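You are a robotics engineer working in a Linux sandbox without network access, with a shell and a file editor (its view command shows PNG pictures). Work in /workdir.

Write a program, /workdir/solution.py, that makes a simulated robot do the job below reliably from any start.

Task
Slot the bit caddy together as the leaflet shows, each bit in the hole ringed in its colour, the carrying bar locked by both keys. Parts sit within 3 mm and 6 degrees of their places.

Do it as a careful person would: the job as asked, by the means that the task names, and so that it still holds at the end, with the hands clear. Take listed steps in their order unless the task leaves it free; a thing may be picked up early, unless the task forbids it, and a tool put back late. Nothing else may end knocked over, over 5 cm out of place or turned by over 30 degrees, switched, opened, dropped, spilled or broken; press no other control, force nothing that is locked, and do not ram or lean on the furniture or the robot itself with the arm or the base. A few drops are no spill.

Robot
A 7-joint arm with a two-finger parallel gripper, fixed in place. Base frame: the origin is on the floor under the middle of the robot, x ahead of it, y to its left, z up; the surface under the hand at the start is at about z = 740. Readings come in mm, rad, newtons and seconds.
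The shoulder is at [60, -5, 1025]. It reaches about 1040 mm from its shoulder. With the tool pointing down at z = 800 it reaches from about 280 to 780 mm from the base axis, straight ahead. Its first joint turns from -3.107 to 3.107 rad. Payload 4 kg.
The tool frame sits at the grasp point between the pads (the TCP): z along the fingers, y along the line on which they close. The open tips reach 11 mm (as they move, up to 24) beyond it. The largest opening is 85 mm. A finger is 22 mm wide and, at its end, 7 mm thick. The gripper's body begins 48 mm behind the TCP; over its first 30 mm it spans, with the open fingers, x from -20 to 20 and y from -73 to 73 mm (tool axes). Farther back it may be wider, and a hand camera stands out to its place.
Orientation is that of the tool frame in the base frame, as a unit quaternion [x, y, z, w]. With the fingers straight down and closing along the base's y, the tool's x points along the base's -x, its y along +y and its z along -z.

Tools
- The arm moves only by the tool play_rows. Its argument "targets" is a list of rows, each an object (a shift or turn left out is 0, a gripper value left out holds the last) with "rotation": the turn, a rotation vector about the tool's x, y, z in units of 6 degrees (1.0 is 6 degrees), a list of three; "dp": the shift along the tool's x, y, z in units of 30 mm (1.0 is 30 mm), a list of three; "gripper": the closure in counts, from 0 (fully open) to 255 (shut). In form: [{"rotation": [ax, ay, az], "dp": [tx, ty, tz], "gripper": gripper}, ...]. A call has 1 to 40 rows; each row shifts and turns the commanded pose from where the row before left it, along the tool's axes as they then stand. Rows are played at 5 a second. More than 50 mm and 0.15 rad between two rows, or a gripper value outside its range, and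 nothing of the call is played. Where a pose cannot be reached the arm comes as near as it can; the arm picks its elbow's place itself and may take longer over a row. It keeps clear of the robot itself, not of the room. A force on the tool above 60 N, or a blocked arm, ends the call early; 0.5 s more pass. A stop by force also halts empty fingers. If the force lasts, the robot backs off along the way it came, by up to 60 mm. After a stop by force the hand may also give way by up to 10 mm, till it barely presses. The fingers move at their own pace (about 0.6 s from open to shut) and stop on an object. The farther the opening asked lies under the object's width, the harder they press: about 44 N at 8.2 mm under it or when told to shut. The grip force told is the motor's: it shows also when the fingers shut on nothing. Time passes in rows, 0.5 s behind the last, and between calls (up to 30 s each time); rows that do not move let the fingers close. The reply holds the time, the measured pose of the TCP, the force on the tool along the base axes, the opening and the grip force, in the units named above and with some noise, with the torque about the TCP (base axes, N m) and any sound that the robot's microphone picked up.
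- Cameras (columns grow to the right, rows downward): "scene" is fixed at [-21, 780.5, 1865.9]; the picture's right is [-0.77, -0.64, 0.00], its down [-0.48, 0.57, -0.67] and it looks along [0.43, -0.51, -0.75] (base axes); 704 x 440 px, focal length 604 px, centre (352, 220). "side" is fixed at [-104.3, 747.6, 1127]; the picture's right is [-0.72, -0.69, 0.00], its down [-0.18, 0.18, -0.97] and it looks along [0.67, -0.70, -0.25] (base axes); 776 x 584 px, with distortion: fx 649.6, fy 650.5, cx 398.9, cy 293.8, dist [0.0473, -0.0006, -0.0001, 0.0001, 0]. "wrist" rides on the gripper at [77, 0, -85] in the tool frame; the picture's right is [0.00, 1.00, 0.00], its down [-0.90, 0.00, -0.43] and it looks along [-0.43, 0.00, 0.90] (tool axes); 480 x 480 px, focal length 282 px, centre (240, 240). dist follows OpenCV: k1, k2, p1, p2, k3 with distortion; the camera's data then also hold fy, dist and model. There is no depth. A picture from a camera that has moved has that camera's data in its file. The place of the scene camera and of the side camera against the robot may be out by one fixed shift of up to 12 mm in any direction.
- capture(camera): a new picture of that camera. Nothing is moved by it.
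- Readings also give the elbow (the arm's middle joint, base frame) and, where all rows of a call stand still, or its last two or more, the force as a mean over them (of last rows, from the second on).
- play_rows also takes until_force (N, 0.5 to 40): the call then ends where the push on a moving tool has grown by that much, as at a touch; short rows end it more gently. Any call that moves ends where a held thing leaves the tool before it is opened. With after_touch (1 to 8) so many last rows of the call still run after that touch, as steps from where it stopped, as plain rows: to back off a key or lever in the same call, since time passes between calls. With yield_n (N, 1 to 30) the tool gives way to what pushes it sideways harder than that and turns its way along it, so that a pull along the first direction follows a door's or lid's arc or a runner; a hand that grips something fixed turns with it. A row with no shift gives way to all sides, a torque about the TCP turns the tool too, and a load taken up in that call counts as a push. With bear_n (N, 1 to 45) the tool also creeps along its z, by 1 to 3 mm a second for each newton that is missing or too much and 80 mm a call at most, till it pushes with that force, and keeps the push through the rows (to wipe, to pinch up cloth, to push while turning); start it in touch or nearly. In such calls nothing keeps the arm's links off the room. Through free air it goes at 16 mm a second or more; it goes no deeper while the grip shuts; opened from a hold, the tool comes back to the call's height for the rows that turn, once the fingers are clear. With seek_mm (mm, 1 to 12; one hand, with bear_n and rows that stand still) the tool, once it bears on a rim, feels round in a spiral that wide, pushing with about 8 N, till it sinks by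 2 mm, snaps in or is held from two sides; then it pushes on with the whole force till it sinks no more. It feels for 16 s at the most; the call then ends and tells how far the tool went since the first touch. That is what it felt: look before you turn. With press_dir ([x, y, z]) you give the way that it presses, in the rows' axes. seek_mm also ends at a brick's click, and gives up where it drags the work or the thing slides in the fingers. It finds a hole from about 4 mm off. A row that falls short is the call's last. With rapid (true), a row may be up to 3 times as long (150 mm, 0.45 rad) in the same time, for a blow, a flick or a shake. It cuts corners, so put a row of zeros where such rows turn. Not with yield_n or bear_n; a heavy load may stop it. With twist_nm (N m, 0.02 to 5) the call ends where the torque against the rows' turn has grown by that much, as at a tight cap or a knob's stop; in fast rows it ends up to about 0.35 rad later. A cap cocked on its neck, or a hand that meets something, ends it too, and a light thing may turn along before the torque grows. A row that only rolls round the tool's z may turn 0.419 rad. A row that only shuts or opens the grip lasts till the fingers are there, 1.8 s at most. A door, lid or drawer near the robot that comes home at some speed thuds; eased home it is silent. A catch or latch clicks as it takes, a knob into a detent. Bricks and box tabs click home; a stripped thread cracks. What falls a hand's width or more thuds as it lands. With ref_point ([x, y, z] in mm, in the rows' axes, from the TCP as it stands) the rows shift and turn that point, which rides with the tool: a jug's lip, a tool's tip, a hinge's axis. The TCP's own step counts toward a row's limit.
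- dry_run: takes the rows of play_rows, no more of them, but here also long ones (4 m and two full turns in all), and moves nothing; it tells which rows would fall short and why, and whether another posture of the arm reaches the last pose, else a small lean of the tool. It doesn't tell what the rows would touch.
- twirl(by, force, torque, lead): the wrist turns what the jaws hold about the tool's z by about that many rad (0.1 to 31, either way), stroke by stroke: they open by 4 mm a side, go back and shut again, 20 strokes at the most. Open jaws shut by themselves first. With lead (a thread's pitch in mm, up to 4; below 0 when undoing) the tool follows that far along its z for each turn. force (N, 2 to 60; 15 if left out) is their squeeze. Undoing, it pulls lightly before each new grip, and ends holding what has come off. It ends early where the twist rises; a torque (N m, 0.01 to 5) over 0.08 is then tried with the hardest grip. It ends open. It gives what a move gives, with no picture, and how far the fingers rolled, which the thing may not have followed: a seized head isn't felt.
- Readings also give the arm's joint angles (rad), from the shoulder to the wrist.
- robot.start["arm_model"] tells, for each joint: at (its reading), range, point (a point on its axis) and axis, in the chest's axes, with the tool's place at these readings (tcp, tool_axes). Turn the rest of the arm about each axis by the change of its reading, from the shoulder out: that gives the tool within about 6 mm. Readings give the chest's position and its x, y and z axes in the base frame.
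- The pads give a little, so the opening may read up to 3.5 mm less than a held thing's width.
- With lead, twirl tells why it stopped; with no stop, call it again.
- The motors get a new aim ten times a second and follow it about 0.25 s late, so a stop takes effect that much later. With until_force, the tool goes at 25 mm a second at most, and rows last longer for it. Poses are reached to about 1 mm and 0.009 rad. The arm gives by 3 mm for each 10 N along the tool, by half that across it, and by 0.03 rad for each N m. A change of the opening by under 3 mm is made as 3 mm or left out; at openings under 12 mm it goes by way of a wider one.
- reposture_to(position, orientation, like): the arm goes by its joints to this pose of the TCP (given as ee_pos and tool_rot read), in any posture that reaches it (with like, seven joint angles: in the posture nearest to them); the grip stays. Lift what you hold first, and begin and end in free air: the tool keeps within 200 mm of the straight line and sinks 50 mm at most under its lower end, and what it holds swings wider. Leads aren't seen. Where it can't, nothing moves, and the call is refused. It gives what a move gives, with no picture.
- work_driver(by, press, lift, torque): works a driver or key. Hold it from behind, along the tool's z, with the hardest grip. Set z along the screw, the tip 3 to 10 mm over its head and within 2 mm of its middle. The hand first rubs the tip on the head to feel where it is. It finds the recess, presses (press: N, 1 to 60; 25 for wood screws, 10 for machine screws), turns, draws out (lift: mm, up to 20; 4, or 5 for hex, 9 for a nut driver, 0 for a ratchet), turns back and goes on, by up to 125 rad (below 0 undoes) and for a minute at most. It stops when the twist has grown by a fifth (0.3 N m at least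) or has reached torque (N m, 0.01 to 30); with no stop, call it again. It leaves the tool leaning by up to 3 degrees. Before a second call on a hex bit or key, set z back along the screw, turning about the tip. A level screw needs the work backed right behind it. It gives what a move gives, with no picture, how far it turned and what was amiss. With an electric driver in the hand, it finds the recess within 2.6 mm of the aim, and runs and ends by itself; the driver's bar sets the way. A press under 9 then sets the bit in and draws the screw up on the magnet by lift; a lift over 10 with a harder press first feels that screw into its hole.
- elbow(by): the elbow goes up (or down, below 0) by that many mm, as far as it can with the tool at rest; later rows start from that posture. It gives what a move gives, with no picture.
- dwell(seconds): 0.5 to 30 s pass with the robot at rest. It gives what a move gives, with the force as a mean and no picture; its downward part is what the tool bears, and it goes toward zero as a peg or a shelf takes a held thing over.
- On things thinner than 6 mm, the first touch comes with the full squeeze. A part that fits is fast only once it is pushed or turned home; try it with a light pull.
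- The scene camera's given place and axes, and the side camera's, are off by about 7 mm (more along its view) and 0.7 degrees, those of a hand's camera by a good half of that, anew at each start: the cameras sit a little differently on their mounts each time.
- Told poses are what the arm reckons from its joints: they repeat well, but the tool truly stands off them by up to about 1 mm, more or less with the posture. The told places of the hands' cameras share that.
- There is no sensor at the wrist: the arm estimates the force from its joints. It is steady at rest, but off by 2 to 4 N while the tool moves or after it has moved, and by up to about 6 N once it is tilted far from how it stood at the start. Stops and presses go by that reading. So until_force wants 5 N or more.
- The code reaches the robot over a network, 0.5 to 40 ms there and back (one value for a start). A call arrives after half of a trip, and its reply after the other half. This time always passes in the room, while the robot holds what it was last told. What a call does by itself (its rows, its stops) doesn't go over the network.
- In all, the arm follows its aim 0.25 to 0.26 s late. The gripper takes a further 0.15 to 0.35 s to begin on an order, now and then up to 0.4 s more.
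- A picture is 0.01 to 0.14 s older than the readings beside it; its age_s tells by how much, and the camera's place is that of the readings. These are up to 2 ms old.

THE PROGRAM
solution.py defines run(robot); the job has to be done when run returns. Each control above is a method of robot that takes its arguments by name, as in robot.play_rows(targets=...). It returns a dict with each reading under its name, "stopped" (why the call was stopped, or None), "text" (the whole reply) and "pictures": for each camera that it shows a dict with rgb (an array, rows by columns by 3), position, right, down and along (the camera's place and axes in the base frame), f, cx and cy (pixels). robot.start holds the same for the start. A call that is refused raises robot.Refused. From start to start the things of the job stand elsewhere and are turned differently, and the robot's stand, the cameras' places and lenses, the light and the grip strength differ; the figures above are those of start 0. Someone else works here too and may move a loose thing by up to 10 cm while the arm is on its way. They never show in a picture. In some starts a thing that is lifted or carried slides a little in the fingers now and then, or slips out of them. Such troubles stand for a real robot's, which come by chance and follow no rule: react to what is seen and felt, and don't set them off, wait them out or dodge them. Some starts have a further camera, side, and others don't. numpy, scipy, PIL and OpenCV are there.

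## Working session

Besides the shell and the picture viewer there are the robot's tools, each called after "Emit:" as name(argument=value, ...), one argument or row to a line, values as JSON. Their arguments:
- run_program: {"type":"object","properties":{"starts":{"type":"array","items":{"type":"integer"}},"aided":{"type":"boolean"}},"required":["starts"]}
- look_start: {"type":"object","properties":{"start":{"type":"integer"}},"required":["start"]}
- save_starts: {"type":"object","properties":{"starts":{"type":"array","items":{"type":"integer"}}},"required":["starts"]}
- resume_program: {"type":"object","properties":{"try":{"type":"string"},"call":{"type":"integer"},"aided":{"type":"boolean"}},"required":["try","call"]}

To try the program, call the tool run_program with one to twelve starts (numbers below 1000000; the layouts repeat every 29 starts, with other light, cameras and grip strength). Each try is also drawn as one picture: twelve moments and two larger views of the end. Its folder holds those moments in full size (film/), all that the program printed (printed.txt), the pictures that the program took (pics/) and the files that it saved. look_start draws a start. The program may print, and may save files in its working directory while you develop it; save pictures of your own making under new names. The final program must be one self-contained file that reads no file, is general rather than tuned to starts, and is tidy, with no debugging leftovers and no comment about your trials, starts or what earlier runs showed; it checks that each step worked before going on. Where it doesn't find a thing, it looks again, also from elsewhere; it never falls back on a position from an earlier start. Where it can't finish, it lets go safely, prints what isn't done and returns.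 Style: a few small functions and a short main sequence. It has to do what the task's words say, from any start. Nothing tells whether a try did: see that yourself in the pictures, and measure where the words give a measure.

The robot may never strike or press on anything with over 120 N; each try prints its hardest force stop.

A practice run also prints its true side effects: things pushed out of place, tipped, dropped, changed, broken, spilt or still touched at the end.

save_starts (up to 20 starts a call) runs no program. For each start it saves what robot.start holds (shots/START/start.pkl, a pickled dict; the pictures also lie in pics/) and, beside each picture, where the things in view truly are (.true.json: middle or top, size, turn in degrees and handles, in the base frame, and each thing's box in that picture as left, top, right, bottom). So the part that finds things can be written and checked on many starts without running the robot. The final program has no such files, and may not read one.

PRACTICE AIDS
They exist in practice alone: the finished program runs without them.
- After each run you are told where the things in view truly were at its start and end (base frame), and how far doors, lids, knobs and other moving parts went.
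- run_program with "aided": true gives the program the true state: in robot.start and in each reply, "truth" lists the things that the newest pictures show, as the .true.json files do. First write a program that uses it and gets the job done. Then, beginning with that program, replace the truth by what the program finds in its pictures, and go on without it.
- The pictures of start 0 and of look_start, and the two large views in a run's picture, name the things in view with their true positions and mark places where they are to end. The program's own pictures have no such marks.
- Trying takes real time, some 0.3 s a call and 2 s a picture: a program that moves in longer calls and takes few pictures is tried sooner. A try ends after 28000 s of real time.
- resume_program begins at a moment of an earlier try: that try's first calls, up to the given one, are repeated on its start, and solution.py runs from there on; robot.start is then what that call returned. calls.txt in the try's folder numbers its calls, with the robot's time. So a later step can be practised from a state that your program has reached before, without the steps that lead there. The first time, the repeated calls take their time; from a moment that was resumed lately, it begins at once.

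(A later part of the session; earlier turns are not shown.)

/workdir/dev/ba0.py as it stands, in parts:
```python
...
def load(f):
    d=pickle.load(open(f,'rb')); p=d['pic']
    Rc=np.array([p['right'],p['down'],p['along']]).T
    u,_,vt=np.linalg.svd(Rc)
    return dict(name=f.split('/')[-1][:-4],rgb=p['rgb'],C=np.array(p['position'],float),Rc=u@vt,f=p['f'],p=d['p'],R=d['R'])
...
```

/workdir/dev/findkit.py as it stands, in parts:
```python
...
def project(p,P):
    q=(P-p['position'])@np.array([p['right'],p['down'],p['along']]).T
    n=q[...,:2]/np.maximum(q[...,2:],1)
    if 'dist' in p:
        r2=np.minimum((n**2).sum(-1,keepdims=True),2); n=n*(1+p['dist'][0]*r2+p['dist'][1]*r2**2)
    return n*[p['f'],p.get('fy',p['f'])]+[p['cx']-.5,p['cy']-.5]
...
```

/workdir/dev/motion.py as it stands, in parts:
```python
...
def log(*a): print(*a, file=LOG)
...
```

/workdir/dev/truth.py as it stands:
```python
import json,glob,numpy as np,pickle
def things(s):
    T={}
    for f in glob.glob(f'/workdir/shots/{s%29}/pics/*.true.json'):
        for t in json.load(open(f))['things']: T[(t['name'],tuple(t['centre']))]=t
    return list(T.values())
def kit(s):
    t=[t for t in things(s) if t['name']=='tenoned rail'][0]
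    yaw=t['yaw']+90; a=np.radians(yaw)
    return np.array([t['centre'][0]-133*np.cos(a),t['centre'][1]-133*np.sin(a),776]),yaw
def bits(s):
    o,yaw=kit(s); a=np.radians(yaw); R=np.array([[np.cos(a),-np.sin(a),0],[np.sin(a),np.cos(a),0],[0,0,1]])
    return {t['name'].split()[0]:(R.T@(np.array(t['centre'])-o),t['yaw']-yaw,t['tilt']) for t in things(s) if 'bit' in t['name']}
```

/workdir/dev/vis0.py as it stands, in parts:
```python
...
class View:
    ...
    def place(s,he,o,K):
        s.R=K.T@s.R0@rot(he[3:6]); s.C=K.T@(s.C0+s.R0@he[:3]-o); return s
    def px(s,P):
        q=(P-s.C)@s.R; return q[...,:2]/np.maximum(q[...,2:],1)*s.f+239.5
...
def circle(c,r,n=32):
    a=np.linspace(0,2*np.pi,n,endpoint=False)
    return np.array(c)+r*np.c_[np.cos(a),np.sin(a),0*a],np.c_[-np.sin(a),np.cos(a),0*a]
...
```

View /tmp/a.png

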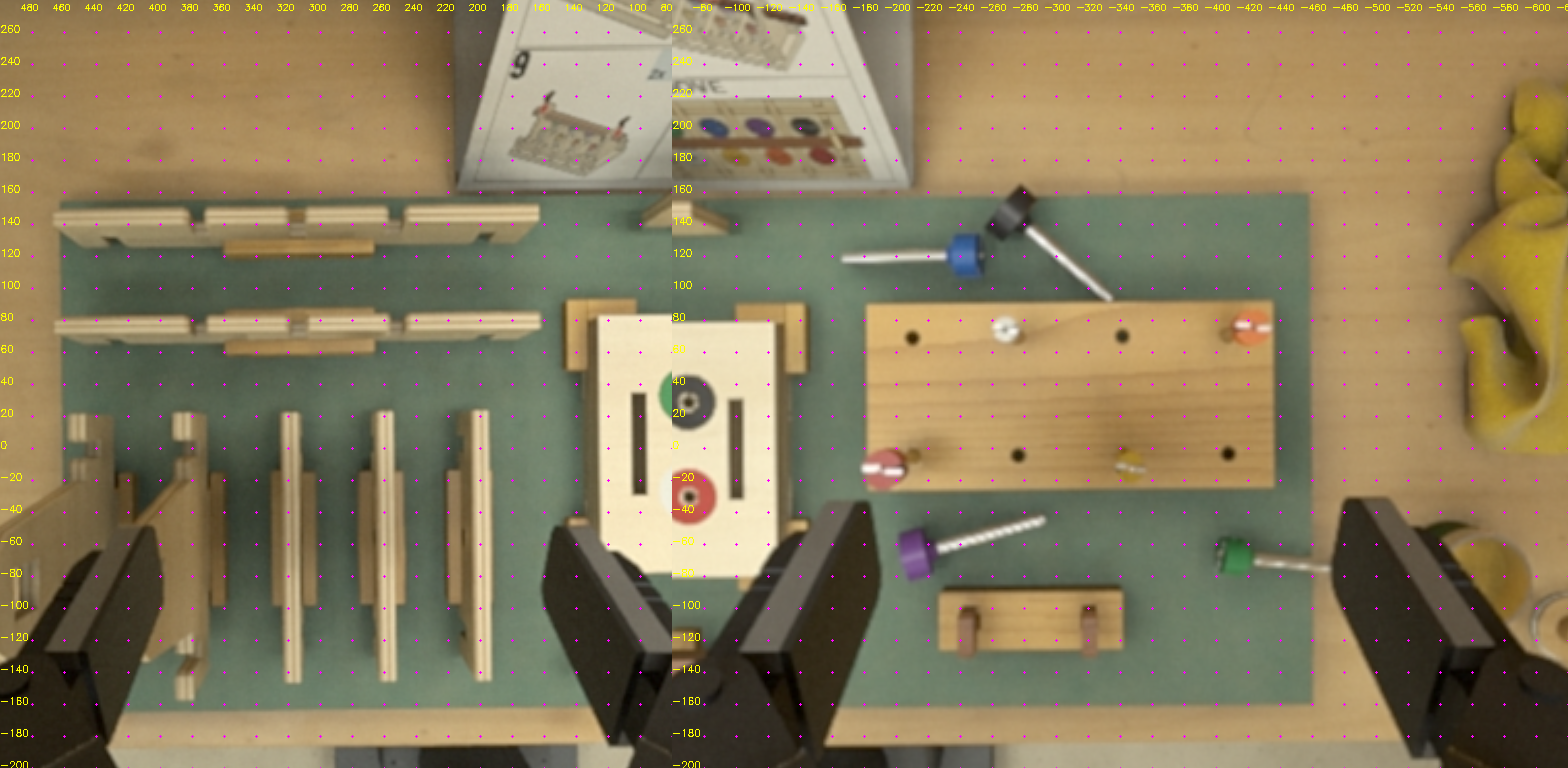

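```bash
cd /workdir
python - <<'E'
import sys; sys.path.insert(0,'dev')
import truth,json,pickle
for t in truth.things(1):
    if 'black' in t['name'] or 'blue' in t['name'] or 'gable' in t['name']: print(t)
print(open('runs/008_start1/printed.txt').read()[:1500])
E
cat runs/008_start1/solution.py | tail -32; cat runs/007_start0/log.txt | cut -c1-700 | sed -n 12p;  grep -i seek runs/007_start0/log.txt | cut -c1-600
```

```text
{'name': 'gable end', 'centre': [495.0, 360.0, 826.0], 'size': [150.0, 9.0, 148.0], 'yaw': 0.0, 'tilt': 0, 'foot_top_z': [752.0, 899.0], 'box': [256, 77, 307, 127]}
{'name': 'gable end', 'centre': [495.0, 305.0, 826.0], 'size': [150.0, 9.0, 148.0], 'yaw': 0.0, 'tilt': 0, 'foot_top_z': [752.0, 899.0], 'box': [265, 87, 317, 138]}
{'name': 'blue boring bit', 'centre': [666.0, -278.0, 761.0], 'size': [26.0, 26.0, 87.0], 'yaw': -2.0, 'tilt': 83, 'foot_top_z': [741.0, 782.0], 'box': [462, 235, 492, 262]}
{'name': 'black boring bit', 'centre': [666.0, -368.0, 764.0], 'size': [35.0, 35.0, 87.0], 'yaw': -42.0, 'tilt': 80, 'foot_top_z': [735.0, 792.0], 'box': [493, 252, 509, 287]}

    top=np.log(cv2.GaussianBlur(cv2.remap(p['rgb'],uv[...,0],uv[...,1],cv2.INTER_LINEAR).astype(np.float32),(0,0),.8)+8)
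    best=(-9,)
    k=np.arange(-30,31)*s; A,B=np.meshgrid(k,k)
    for yaw in range(0,360,5):
        c,sn=np.cos(np.radians(yaw)),np.sin(np.radians(yaw)); u,v=c*A+sn*B,-sn*A+c*B
        t=np.zeros(A.shape+(3,),np.float32); m=(abs(u)<62)&(abs(v)<104)
        for n,(x,y) in RINGS.items(): t[np.hypot(u-x,v-y)<17]=np.log(PAINT[n])
        t[m]-=t[m].mean(0); t[~m]=0
        t/=np.linalg.norm(t)
        num=cv2.filter2D(top[...,0],-1,t[...,0])+cv2.filter2D(top[...,1],-1,t[...,1])+cv2.filter2D(top[...,2],-1,t[...,2])
        mm=m.astype(np.float32)
        var=cv2.filter2D((top**2).sum(-1),-1,mm)-(cv2.filter2D(top,-1,mm)**2).sum(-1)/mm.sum()
        sc=num/np.sqrt(np.maximum(var,0)+20); i=np.unravel_index(sc.argmax(),sc.shape)
        if sc[i]>best[0]: best=(sc[i],X[i],Y[i],yaw)
    return best
def eye(c, yaw, lean):
    R = rz(yaw) @ ry(lean) @ DOWN
    return np.array(c, float) - R @ CAM, R
def run(robot):
    a = Arm(robot); t = time.time()
    sc, x, y, yaw = find(robot.start['pictures']['scene'])
    a.o = np.array([x, y, 776.]); a.K = rz(yaw); log(sc, x, y, yaw, a.yaw, time.time() - t)
    pickle.dump((a.o, a.K), open('kit.pkl', 'wb'))
    side = 1 if a.yaw - yaw > 180 else -1
    a.go(eye((0, 70 * side, 290), 180 + 90 * side, 0)); a.snap('c0')
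    a.go(eye((20, 0, 290), 180, 22)); a.snap('c1')
    a.go(eye((0, -70 * side, 290), 180 - 90 * side, 0)); a.snap('c2')
    a.go(eye((0, 0, 290), 180, 25)); a.go(eye((0, 280, 330), 180, 25)); a.snap('parts')
    a.go(eye((30, -330, 400), 180, 25)); a.snap('over')
    for i, (u, v) in enumerate(((-50, -230), (110, -230), (110, -430), (-50, -430))):
        a.go(eye((u, v, 250), 180, 25)); a.snap(f'b{i}')
    log('real', time.time() - t)
20.2 --- 0 1 [550.1 147.  903.4] err [ 0.1 -1.  -0.6] [ 0.1 -0.   0. ] F [0.7, -1.2, -1.3] w 8.7  
48.2 --- seek 2 2 [552.6 149.  901.9] err [ 0.6  0.  -0.1] [0. 0. 0.] F [1.2, 0.0, -1.5] w 8.7  
65.3 seek [554.6 145.8 900.5] err [ 2.6 -3.2 -1.5] [ 0.3 -0.9  1. ] F [0.6, 1.5, 6.2] w 8.7  {'mean force': [0.55, -0.49, 6.73], 'the tool went since the first touch': [1.9, -3.5, -0.7]}
66.8 --- seek -2 -1.5 [548.2 145.2 900.1] err [ 0.2 -0.3 -1.9] [ 0.1  0.1 -0.1] F [1.7, 1.5, -0.1] w 8.7  
70.7 seek [549.2 146.7 881.4] err [  1.2   1.2 -20.6] [-0.6  0.5 -0.5] F [1.0, 0.5, -0.1] w 8.7 stopped in row 3: it sank and bears again, or is held from two sides; the commanded pose is now the measured one {'mean force': [0.84, 0.73, 3.62], 'the tool went since the first touch': [1.2, 1.8, -19.0], 'stopped in row 3': 'it sank and bears again, or is held from two sides; the commanded pose is now the measured one'}
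72.1 --- seek 0 3 [549.5 150.3 901.6] err [-0.5  0.3 -0.4] [-0.1 -0.   0. ] F [-0.5, 0.1, -0.6] w 8.7  
87.1 seek [549.4 148.8 881.6] err [ -0.6  -1.2 -20.4] [-0.7 -0.  -0.2] F [-1.4, -1.7, -0.5] w 8.7 stopped in row 3: it sank and bears again, or is held from two sides; the commanded pose is now the measured one {'mean force': [0.27, -1.04, 6.37], 'the tool went since the first touch': [-0.9, -1.7, -19.5], 'stopped in row 3': 'it sank and bears again, or is held from two sides; the commanded pose is now the measured one'}
95.1 seek [550.4 148.7 881.5] err [  0.4   1.7 -20.5] [ 0.1 -0.1 -0.1] F [-0.6, 0.4, -1.2] w 8.7 stopped in row 3: it sank and bears again, or is held from two sides; the commanded pose is now the measured one {'mean force': [-0.73, -0.1, 4.77], 'the tool went since the first touch': [0.1, 2.3, -19.4], 'stopped in row 3': 'it sank and bears again, or is held from two sides; the commanded pose is now the measured one'}
```

```bash
cd /workdir; ls runs/006_start0; tail -25 runs/006_start0/solution.py | cut -c1-220; cut -c1-170 runs/006_start0/printed.txt | head -90
```

```text
calls.txt
film
film.png
log.txt
pics
printed.txt
solution.py
    a = Arm(robot)
    log = open('log.txt', 'w')
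    def show(tag):
        print(tag, a.r['time'], a.r['ee_pos'], np.round(np.degrees(Rot.from_matrix(a.R @ R.T).as_rotvec()), 2), a.r['tool_rot'], a.r['wrist_force'], a.r['joint angles'], file=log)
    def step(d, n=1, rot=(0,0,0), **kw):
        a.take(robot.play_rows(targets=[{'dp': (R.T @ np.array(d) / 30).tolist(), 'rotation': list(rot)}] * n, **kw)); show(f'{d} x{n} {rot} {kw}')
    R = rz(90) @ DOWN
    a.go([550, 0, 900], R); show('arr')
    for i in range(3): step((0, 0, 0))
    a.take(robot.dwell(seconds=2)); show('dwell')
    r = robot.capture(camera='wrist'); print({k: v for k, v in r.items() if k != 'pictures'}, {k: v for k, v in r['pictures']['wrist'].items() if k != 'rgb'}, file=log)
    for i in range(6): step((0.2, 0, 0))
    for i in range(6): step((-0.2, 0, 0))
    for i in range(4): step((0, 0.5, 0))
    for i in range(4): step((0, -0.5, 0))
    for i in range(3): step((0, 0, -10)); step((0, 0, 0))
    for i in range(3): step((0, 0, 10))
    step((0, 0, -3), 10); step((0, 0, 3), 10); step((0, 0, -30), until_force=6); step((0, 0, 30))
    step((40, 0, 0), 3); step((0, 0, 0)); step((-40, 0, 0), 3); step((0, 0, 0)); step((0, 0, 0))
    print(robot.dry_run(targets=[{'dp': [0, 20, 0]}]), file=log)
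    print(robot.dry_run(targets=[{'dp': [0, 2, 0]}]), file=log)
    print([m for m in dir(robot) if not m.startswith('_')], file=log)
    for g in (50, 100, 150, 180, 200, 215, 230, 255, 0):
        a.take(robot.play_rows(targets=[{'gripper': g}])); print(g, a.r['width'], a.r['grasp_force'], a.r['time'], file=log)
    log.close()
go [550.   0. 900.] err [0.2 0.2 0.1] [-0.08  0.41  0.16] None F [-0.2, -1.9, -0.7] t 3.0
```

```bash
cd /workdir; python - <<'E'
import re
for l in open('runs/006_start0/log.txt'):
    m=re.match(r'(.*?) (\d+\.\d+) (\[.*?\]) (\[.*?\]) (\[.*?\]) (\[.*?\]) (\[.*?\])',l)
    if m: print(m[1].replace(' (0, 0, 0) {}',''),m[3],m[7].replace(' ',''))
E
```

```text
arr [550.2, 0.2, 900.1] [0.136,0.572,0.215,1.574,-0.134,1.016,-1.452]
(0, 0, 0) x1 [550.1, -0.2, 900.2] [0.134,0.571,0.215,1.576,-0.136,1.014,-1.452]
(0, 0, 0) x1 [550.2, -0.2, 900.3] [0.134,0.571,0.215,1.576,-0.136,1.014,-1.452]
(0, 0, 0) x1 [550.2, -0.2, 900.3] [0.134,0.571,0.215,1.576,-0.136,1.014,-1.452]
dwell [550.2, -0.2, 900.3] [0.134,0.571,0.215,1.576,-0.136,1.014,-1.452]
(0.2, 0, 0) x1 [550.2, -0.2, 900.3] [0.134,0.571,0.215,1.576,-0.136,1.014,-1.452]
(0.2, 0, 0) x1 [550.2, -0.2, 900.3] [0.134,0.571,0.215,1.576,-0.136,1.014,-1.452]
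(0.2, 0, 0) x1 [550.2, -0.2, 900.3] [0.134,0.571,0.215,1.576,-0.136,1.014,-1.452]
(0.2, 0, 0) x1 [550.5, -0.0, 900.4] [0.134,0.571,0.215,1.574,-0.136,1.016,-1.452]
(0.2, 0, 0) x1 [550.8, 0.4, 900.4] [0.136,0.572,0.215,1.573,-0.136,1.016,-1.454]
(0.2, 0, 0) x1 [550.8, 0.4, 900.5] [0.136,0.572,0.215,1.573,-0.136,1.016,-1.454]
(-0.2, 0, 0) x1 [550.8, 0.4, 900.5] [0.136,0.572,0.215,1.573,-0.136,1.016,-1.454]
(-0.2, 0, 0) x1 [550.8, 0.4, 900.5] [0.136,0.572,0.215,1.573,-0.136,1.016,-1.454]
(-0.2, 0, 0) x1 [550.8, 0.4, 900.5] [0.136,0.572,0.215,1.573,-0.136,1.016,-1.454]
(-0.2, 0, 0) x1 [549.9, -0.3, 900.5] [0.134,0.571,0.215,1.576,-0.136,1.014,-1.452]
(-0.2, 0, 0) x1 [550.0, -0.2, 900.5] [0.134,0.571,0.215,1.576,-0.136,1.014,-1.452]
(-0.2, 0, 0) x1 [550.0, -0.2, 900.5] [0.134,0.571,0.215,1.576,-0.136,1.014,-1.452]
(0, 0.5, 0) x1 [550.0, -0.2, 900.5] [0.134,0.571,0.215,1.576,-0.136,1.014,-1.452]
(0, 0.5, 0) x1 [550.1, 1.3, 900.5] [0.138,0.571,0.215,1.576,-0.136,1.014,-1.454]
(0, 0.5, 0) x1 [550.0, 1.3, 900.2] [0.138,0.572,0.215,1.576,-0.136,1.014,-1.454]
(0, 0.5, 0) x1 [549.5, 1.9, 900.0] [0.14,0.571,0.215,1.58,-0.136,1.012,-1.456]
(0, -0.5, 0) x1 [550.1, 1.3, 900.3] [0.136,0.571,0.215,1.576,-0.136,1.014,-1.454]
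(0, -0.5, 0) x1 [550.1, 1.3, 900.0] [0.138,0.571,0.215,1.576,-0.136,1.014,-1.454]
(0, -0.5, 0) x1 [550.1, 1.3, 900.1] [0.138,0.571,0.215,1.576,-0.136,1.014,-1.454]
(0, -0.5, 0) x1 [550.0, -0.2, 900.1] [0.134,0.571,0.215,1.576,-0.136,1.014,-1.45]
(0, 0, -10) x1 [549.5, 0.3, 890.6] [0.134,0.583,0.213,1.592,-0.14,0.988,-1.449]
(0, 0, 0) x1 [549.3, -0.2, 890.4] [0.134,0.583,0.213,1.592,-0.14,0.986,-1.449]
(0, 0, -10) x1 [549.8, 0.1, 880.3] [0.133,0.599,0.211,1.602,-0.143,0.963,-1.445]
(0, 0, 0) x1 [549.7, 0.1, 880.7] [0.133,0.597,0.211,1.602,-0.143,0.962,-1.445]
(0, 0, -10) x1 [549.8, -0.1, 870.3] [0.131,0.613,0.209,1.614,-0.148,0.937,-1.442]
(0, 0, 0) x1 [549.9, -0.1, 870.6] [0.131,0.611,0.209,1.614,-0.148,0.935,-1.442]
(0, 0, 10) x1 [549.7, 0.1, 880.3] [0.133,0.597,0.213,1.606,-0.145,0.96,-1.443]
(0, 0, 10) x1 [549.1, -0.0, 890.6] [0.136,0.583,0.216,1.593,-0.141,0.986,-1.447]
(0, 0, 10) x1 [550.4, -0.0, 900.5] [0.136,0.571,0.218,1.574,-0.138,1.016,-1.45]
(0, 0, -3) x10 [549.8, 0.2, 870.1] [0.133,0.613,0.213,1.614,-0.15,0.937,-1.44]
(0, 0, 3) x10 [550.3, -0.1, 900.5] [0.14,0.571,0.222,1.576,-0.14,1.014,-1.449]
(0, 0, -30) x1 (0, 0, 0) {'until_force': 6} [549.7, -0.1, 870.1] [0.134,0.613,0.216,1.616,-0.154,0.935,-1.436]
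(0, 0, 30) x1 [549.6, 0.0, 900.5] [0.143,0.567,0.225,1.583,-0.141,1.009,-1.445]
(40, 0, 0) x3 [670.2, 0.0, 900.0] [0.099,0.84,0.229,1.052,-0.176,1.274,-1.464]
(0, 0, 0) x1 [669.9, 0.1, 900.3] [0.101,0.836,0.229,1.061,-0.176,1.265,-1.463]
(-40, 0, 0) x3 [551.3, 0.2, 900.4] [0.133,0.571,0.213,1.576,-0.134,1.011,-1.452]
(0, 0, 0) x1 [549.7, 0.3, 900.2] [0.134,0.567,0.213,1.583,-0.134,1.007,-1.452]
(0, 0, 0) x1 [549.8, 0.3, 900.4] [0.134,0.567,0.213,1.581,-0.134,1.007,-1.452]
```

```bash
cd /workdir
cat > src/00_geometry.py <<'E'
"""Slots the bit caddy together as the leaflet shows.

Poses are 4x4 matrices in the base plate's frame (mm): origin in the middle of its top,
u (x) across it towards the leaflet, v (y) along it towards the green and white rings, z up.
"""
from functools import lru_cache
from itertools import product

import cv2
import numpy as np
from numpy.linalg import inv, norm
from scipy.ndimage import map_coordinates
from scipy.optimize import least_squares
from scipy.spatial import ConvexHull
from scipy.spatial.transform import Rotation


class Trouble(Exception):
    """A step did not work."""


# ---------------------------------------------------------------- geometry

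UP = np.array([0., 0., 1.])


def pose(shift=(0, 0, 0), turn=(0, 0, 0)):
    """A pose from a shift and a rotation vector in degrees."""
    T = np.eye(4)
    T[:3, :3] = cv2.Rodrigues(np.radians(np.array(turn, float)))[0]
    T[:3, 3] = shift
    return T


def at(u=0, v=0, z=0, yaw=0):
    return pose((u, v, z), (0, 0, yaw))


def moved(T, shift):
    return pose(shift) @ T


def apply(T, points):
    return points @ T[:3, :3].T + T[:3, 3]


def turn_of(T):
    return Rotation.from_matrix(T[:3, :3]).as_rotvec(degrees=True)


def unit(a):
    return a / np.maximum(norm(a, axis=-1, keepdims=True), 1e-9)


def swing(a, b):
    """The shortest turn that takes direction a to direction b."""
    return unit(np.cross(a, b)) * np.degrees(np.arccos(np.clip(a @ b, -1, 1)))


def hand_at(place, heading=0, lean=0):
    """The hand with its camera towards the heading, leaning so that the camera is uppermost."""
    return at(*place, heading) @ pose(turn=(0, -lean, 0)) @ np.diag([1., -1., -1., 1.])


def box(x, y, z):
    return np.array(list(product(x, y, z)), float)


def ring(radius, z=0, centre=(0, 0), n=12):
    a = np.arange(n) * 2 * np.pi / n
    return np.c_[centre[0] + radius * np.cos(a), centre[1] + radius * np.sin(a), z + 0 * a]


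def rectangle(half_x, half_y, z=0, centre=(0, 0)):
    return box((-half_x, half_x), (-half_y, half_y), (z,))[[0, 1, 3, 2]] + (*centre, 0)


def rod(radius, z0, z1):
    return np.vstack([ring(radius, z0), ring(radius, z1)])


def loop(corners):
    """The sides of a polygon, as pairs of points."""
    return list(zip(corners, np.roll(corners, -1, axis=0)))


def along(lines, step):
    """Points spread over some lines, and the line's direction at each."""
    points, ways = [np.zeros((0, 3))], [np.zeros((0, 3))]
    for a, b in lines:
        n = max(1, round(norm(b - a) / step))
        points.append(a + np.outer((np.arange(n) + .5) / n, b - a))
        ways.append(np.tile(unit(b - a), (n, 1)))
    return np.vstack(points), np.vstack(ways)


class Shape:
    """Convex solids, which hide and collide, and the edges that show in a picture."""

    def __init__(self, solids, lines=(), step=4):
        self.corners = np.vstack(solids)
        self.planes, struts = [], []
        for solid in solids:
            hull = ConvexHull(solid)
            self.planes.append(np.unique(hull.equations.round(4), axis=0))
            struts += {tuple(sorted(map(tuple, side))) for face in solid[hull.simplices] for side in loop(face)}
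        points = np.vstack([self.corners, along(np.array(struts), 7)[0]])
        self.skin = points[np.unique((points / 5).round(), axis=0, return_index=True)[1]]
        self.lines = along(lines, step)

    def edges(self, eye):
        return self.lines

    def distance(self, points):
        return np.min([(points @ p[:, :3].T + p[:, 3]).max(-1) for p in self.planes], axis=0)

    def hides(self, points, eye, margin):
        hidden = np.zeros(len(points), bool)
        for p in self.planes:
            outside = points @ p[:, :3].T + p[:, 3] - margin
            rate = (eye - points) @ p[:, :3].T + 1e-9
            enter = np.where(rate < 0, -outside / rate, 0).max(1)
            leave = np.where(rate > 0, -outside / rate, 1).min(1)
            hidden |= np.maximum(enter, 0) < np.minimum(leave, 1)
        return hidden


class Thing:
    def __init__(self, name, shape, place=np.eye(4), goal=None):
        self.name, self.shape, self.pose, self.goal = name, shape, place, goal

    def distance(self, points):
        return self.shape.distance(apply(inv(self.pose), points))

    def hides(self, points, eye, margin):
        back = inv(self.pose)
        return self.shape.hides(apply(back, points), apply(back, eye), margin)
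E
cat > src/10_kit.py <<'E'


# ---------------------------------------------------------------- the kit and the hand

MAT, TABLE = -24, -36
BIT_LENGTH, HEAD_LENGTH, CONE_LENGTH, SHANK = 87, 14, 7, 4
# In the leaflet's order: head radius, ring on the plate, hole in the block, paint.
BITS = {
    'black': (17.5, (28, -84), (65, -341), (.25, .27, .31)),
    'purple': (15, (28, -28), (-5, -279), (.53, .36, .82)),
    'blue': (13, (28, 28), (65, -217), (.27, .44, .86)),
    'green': (11, (28, 84), (-5, -403), (.23, .53, .35)),
    'red': (10, (-28, -84), (-5, -217), (.80, .27, .30)),
    'orange': (9, (-28, -28), (65, -403), (.97, .55, .33)),
    'yellow': (7.5, (-28, 28), (-5, -341), (.92, .80, .33)),
    'white': (6, (-28, 84), (65, -279), (.88, .93, 1.02)),
}
RING_RADIUS = 16.8


def notch(x, z, bottom):
    """A notch's outline at x, in an edge at height z that is walked with the board on the left."""
    side = 1 if bottom > z else -1
    lip = z + 1.5 * side
    return [(x - 6.25 * side, z), (x - 4.75 * side, lip), (x - 4.75 * side, bottom),
            (x + 4.75 * side, bottom), (x + 4.75 * side, lip), (x + 6.25 * side, z)]


def board(half, solids, holes=()):
    """A 9 mm board from the right half of its outline (x, z), walked from the bottom up."""
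    half = [p for p in half if p[0] > 0]
    outline = half + [(-x, z) for x, z in reversed(half)]
    lines = []
    for corners in (outline, *holes):
        front, back = (np.array([(x, y, z) for x, z in corners], float) for y in (-4.5, 4.5))
        lines += loop(front) + loop(back) + [(a, b) for a, b in zip(front, back)]
    return Shape([np.array([(s * x, y, z) for x, z in solid for s in (-1, 1) for y in (-4.5, 4.5)])
                  for solid in solids], lines)


TENON = [(30, 0), (30, 20)]
NECK = [(39, 60), (25, 134), (14, 148)]
GABLE = board(TENON + [(75, 20), (75, 60)] + notch(56, 60, 40) + NECK, [TENON, [(75, 20), (75, 60)], NECK],
              [[(-10.4, 110.5), (10.4, 110.5), (10.4, 129.5), (-10.4, 129.5)]])
TENONED_RAIL = board(TENON + [(106.5, 20), (106.5, 60)] + notch(56, 60, 40) + notch(0, 60, 40),
                     [TENON, [(106.5, 20), (106.5, 60)]])
SIDE_RAIL = board(notch(112, 0, 20) + [(135, 0), (135, 40)] + notch(56, 40, 20) + notch(0, 40, 20),
                  [[(135, 0), (135, 40)]])
DIVIDER = board(notch(0, 0, 20) + notch(56, 0, 20) + [(75, 0), (75, 40)], [[(75, 0), (75, 40)]])
KEY_HEAD = [(13, 25), (13, 37), (10, 40)]
KEY = board([(4, 0), (4, 25)] + KEY_HEAD, [[(4, 0), (4, 25)], KEY_HEAD])
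BAR = Shape([box((-145, 145), (-10, 10), (0, 18))],
            loop(rectangle(145, 10, 18)) + loop(rectangle(145, 10, 0))
            + [side for x in (-122, 122) for side in loop(rectangle(5, 4.35, 18, (x, 0)))])
PLATE = Shape([box((-75, 75), (-135, 135), (MAT, 0))],
              [side for name, bit in BITS.items() if name != 'white'
               for side in loop(ring(RING_RADIUS, 0, bit[1], 32))]
              + loop(rectangle(75, 135)) + loop(rectangle(4.75, 30.25))
              + [side for v in (-112, 112) for side in loop(rectangle(30.25, 4.75, 0, (0, v)))], 6)
BLOCK = Shape([box((-25, 85), (-430, -190), (MAT, 0))],
              loop(rectangle(55, 120, 0, (30, -310)))
              + [side for bit in BITS.values() for side in loop(ring(4.6, 0, bit[2], 16))], 6)
BENCH = Shape([box((-185, 330), (-800, 500), (-80, TABLE)),
               box((-160, 158), (-460, 460), (-80, MAT)),
               box((330, 400), (-800, 500), (-80, 800)),
               np.array([(u, v, z) for u, z in ((165, TABLE), (270, 255), (330, 255), (330, TABLE))
                         for v in (-212, 212)], float),
               box((-91, 91), (-148, 148), (MAT, -12)),
               box((-122, -88), (-339, -231), (MAT, -8))])


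class BitShape(Shape):
    """A boring bit along z, its foot at the origin."""

    def __init__(self, radius):
        self.radius = radius
        neck = BIT_LENGTH - HEAD_LENGTH
        self.pieces = [(SHANK, 0, neck - CONE_LENGTH), (radius, neck, BIT_LENGTH)]
        super().__init__([rod(SHANK, 0, neck), np.vstack([rod(radius, neck, BIT_LENGTH),
                                                          ring(SHANK, neck - CONE_LENGTH)])])


@lru_cache(None)
def hand_shape(opening):
    """The gripper with its linkage at this opening, its cameras and the wrist, in the tool's frame."""
    def link(half_x, *joints, pad=6):
        return np.array([(x, y + dy, z + dz) for x in (-half_x, half_x) for y, z in joints
                         for dy, dz, _ in ring(pad, n=6)])
    face = opening / 2
    angle = np.arccos((face - 5.7) / 57.5)
    inner = np.array([face + 7.5, -77.5 + 57.5 * np.sin(angle)])
    outer, tip = inner + (18, -6.5), inner[1] + 44.5
    knuckle = (30.6, -83.5) + 31.7 * np.array([np.cos(angle - .99), np.sin(angle - .99)])
    finger = [np.vstack([box((-11, 11), (face, face + 7), (tip,)),
                         box((-11, 11), (face, face + 12), (tip - 8, tip - 38))]),
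              link(13.5, inner, outer), link(13.5, outer, knuckle),
              link(13.5, knuckle, (30.6, -83.5)), link(19.5, inner, (13.2, -77.5))]
    palm = np.vstack([box((-18, 18), (-20, 20), (-64,)), box((-28, 28), (-43, 43), (-88, -104))])
    return Shape(finger + [f * (1, -1, 1) for f in finger]
                 + [palm, rod(40, -260, -102), rod(50, -350, -260), box((64, 102), (-14, 14), (-118, -86)),
                    box((-62, -35), (-16, 16), (-122, -84)), box((30, 70), (-47, 47), (-168, -142))])


def reach_of_tips(opening):
    return hand_shape(opening).corners[:, 2].max()
E
cat > build.sh <<'E'
#!/bin/bash
cd /workdir
if [ "$1" = final ]; then cat src/*.py > solution.py; else cat src/*.py dev/hooks.py ${1:+dev/$1.py} > solution.py; fi
cat src/*.py > dev/core.py
python -m py_compile solution.py && wc -l solution.py
E
chmod +x build.sh; touch dev/hooks.py; ./build.sh
python - <<'E'
import sys; sys.path.insert(0,'dev')
from core import *
import pickle,time
from findkit import project
t=time.time(); H=hand_shape(26); print(time.time()-t,len(H.skin),[len(p) for p in H.planes],reach_of_tips(26),reach_of_tips(85),reach_of_tips(0))
ims=[]
for f in ['runs/009_start0/key_side.pkl','runs/009_start0/key_side2.pkl']:
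    d=pickle.load(open(f,'rb')); p=d['pic']; T=np.eye(4); T[:3,:3]=d['R']; T[:3,3]=d['p']
    im=cv2.resize((255*(p['rgb']/255)**.6).astype(np.uint8),None,fx=2.5,fy=2.5)
    uv=project(p,apply(T,H.corners)); 
    for x,y in uv: cv2.circle(im,(int(x*2.5+1),int(y*2.5+1)),1,(255,0,255),-1)
    ims.append(im[:560,750:1400])
he=np.load('dev/he0.npy')
from vis0 import View
for f in ['runs/009_start0/key_up.pkl','runs/008_start1/over.pkl']:
    d=pickle.load(open(f,'rb')); T=np.eye(4); T[:3,:3]=d['R']; T[:3,3]=d['p']
    v=View(d['pic']).place(he if '009' in f else pickle.load(open('runs/008_start1/he.pkl','rb')),np.zeros(3),np.eye(3))
    im=cv2.resize((255*(v.rgb/255)**.5).astype(np.uint8),None,fx=1.354,fy=1.354)
    H=hand_shape(round(d['w']))
    for x,y in v.px(apply(T,H.corners[H.corners[:,2]>-80])): cv2.circle(im,(int(x*1.354),int(y*1.354)),1,(255,0,255),-1)
    ims.append(im[300:,:650])
cv2.imwrite('/tmp/a.png',np.vstack([np.hstack(ims[:2]),np.hstack(ims[2:])])[:,:,::-1])
E
```

```text
242 solution.py
0.022926807403564453 2612 [7, 10, 10, 10, 10, 7, 10, 10, 10, 10, 10, 14, 14, 6, 6, 6] 24.0347262639175 11.181557238286658 24.216780755299403
```

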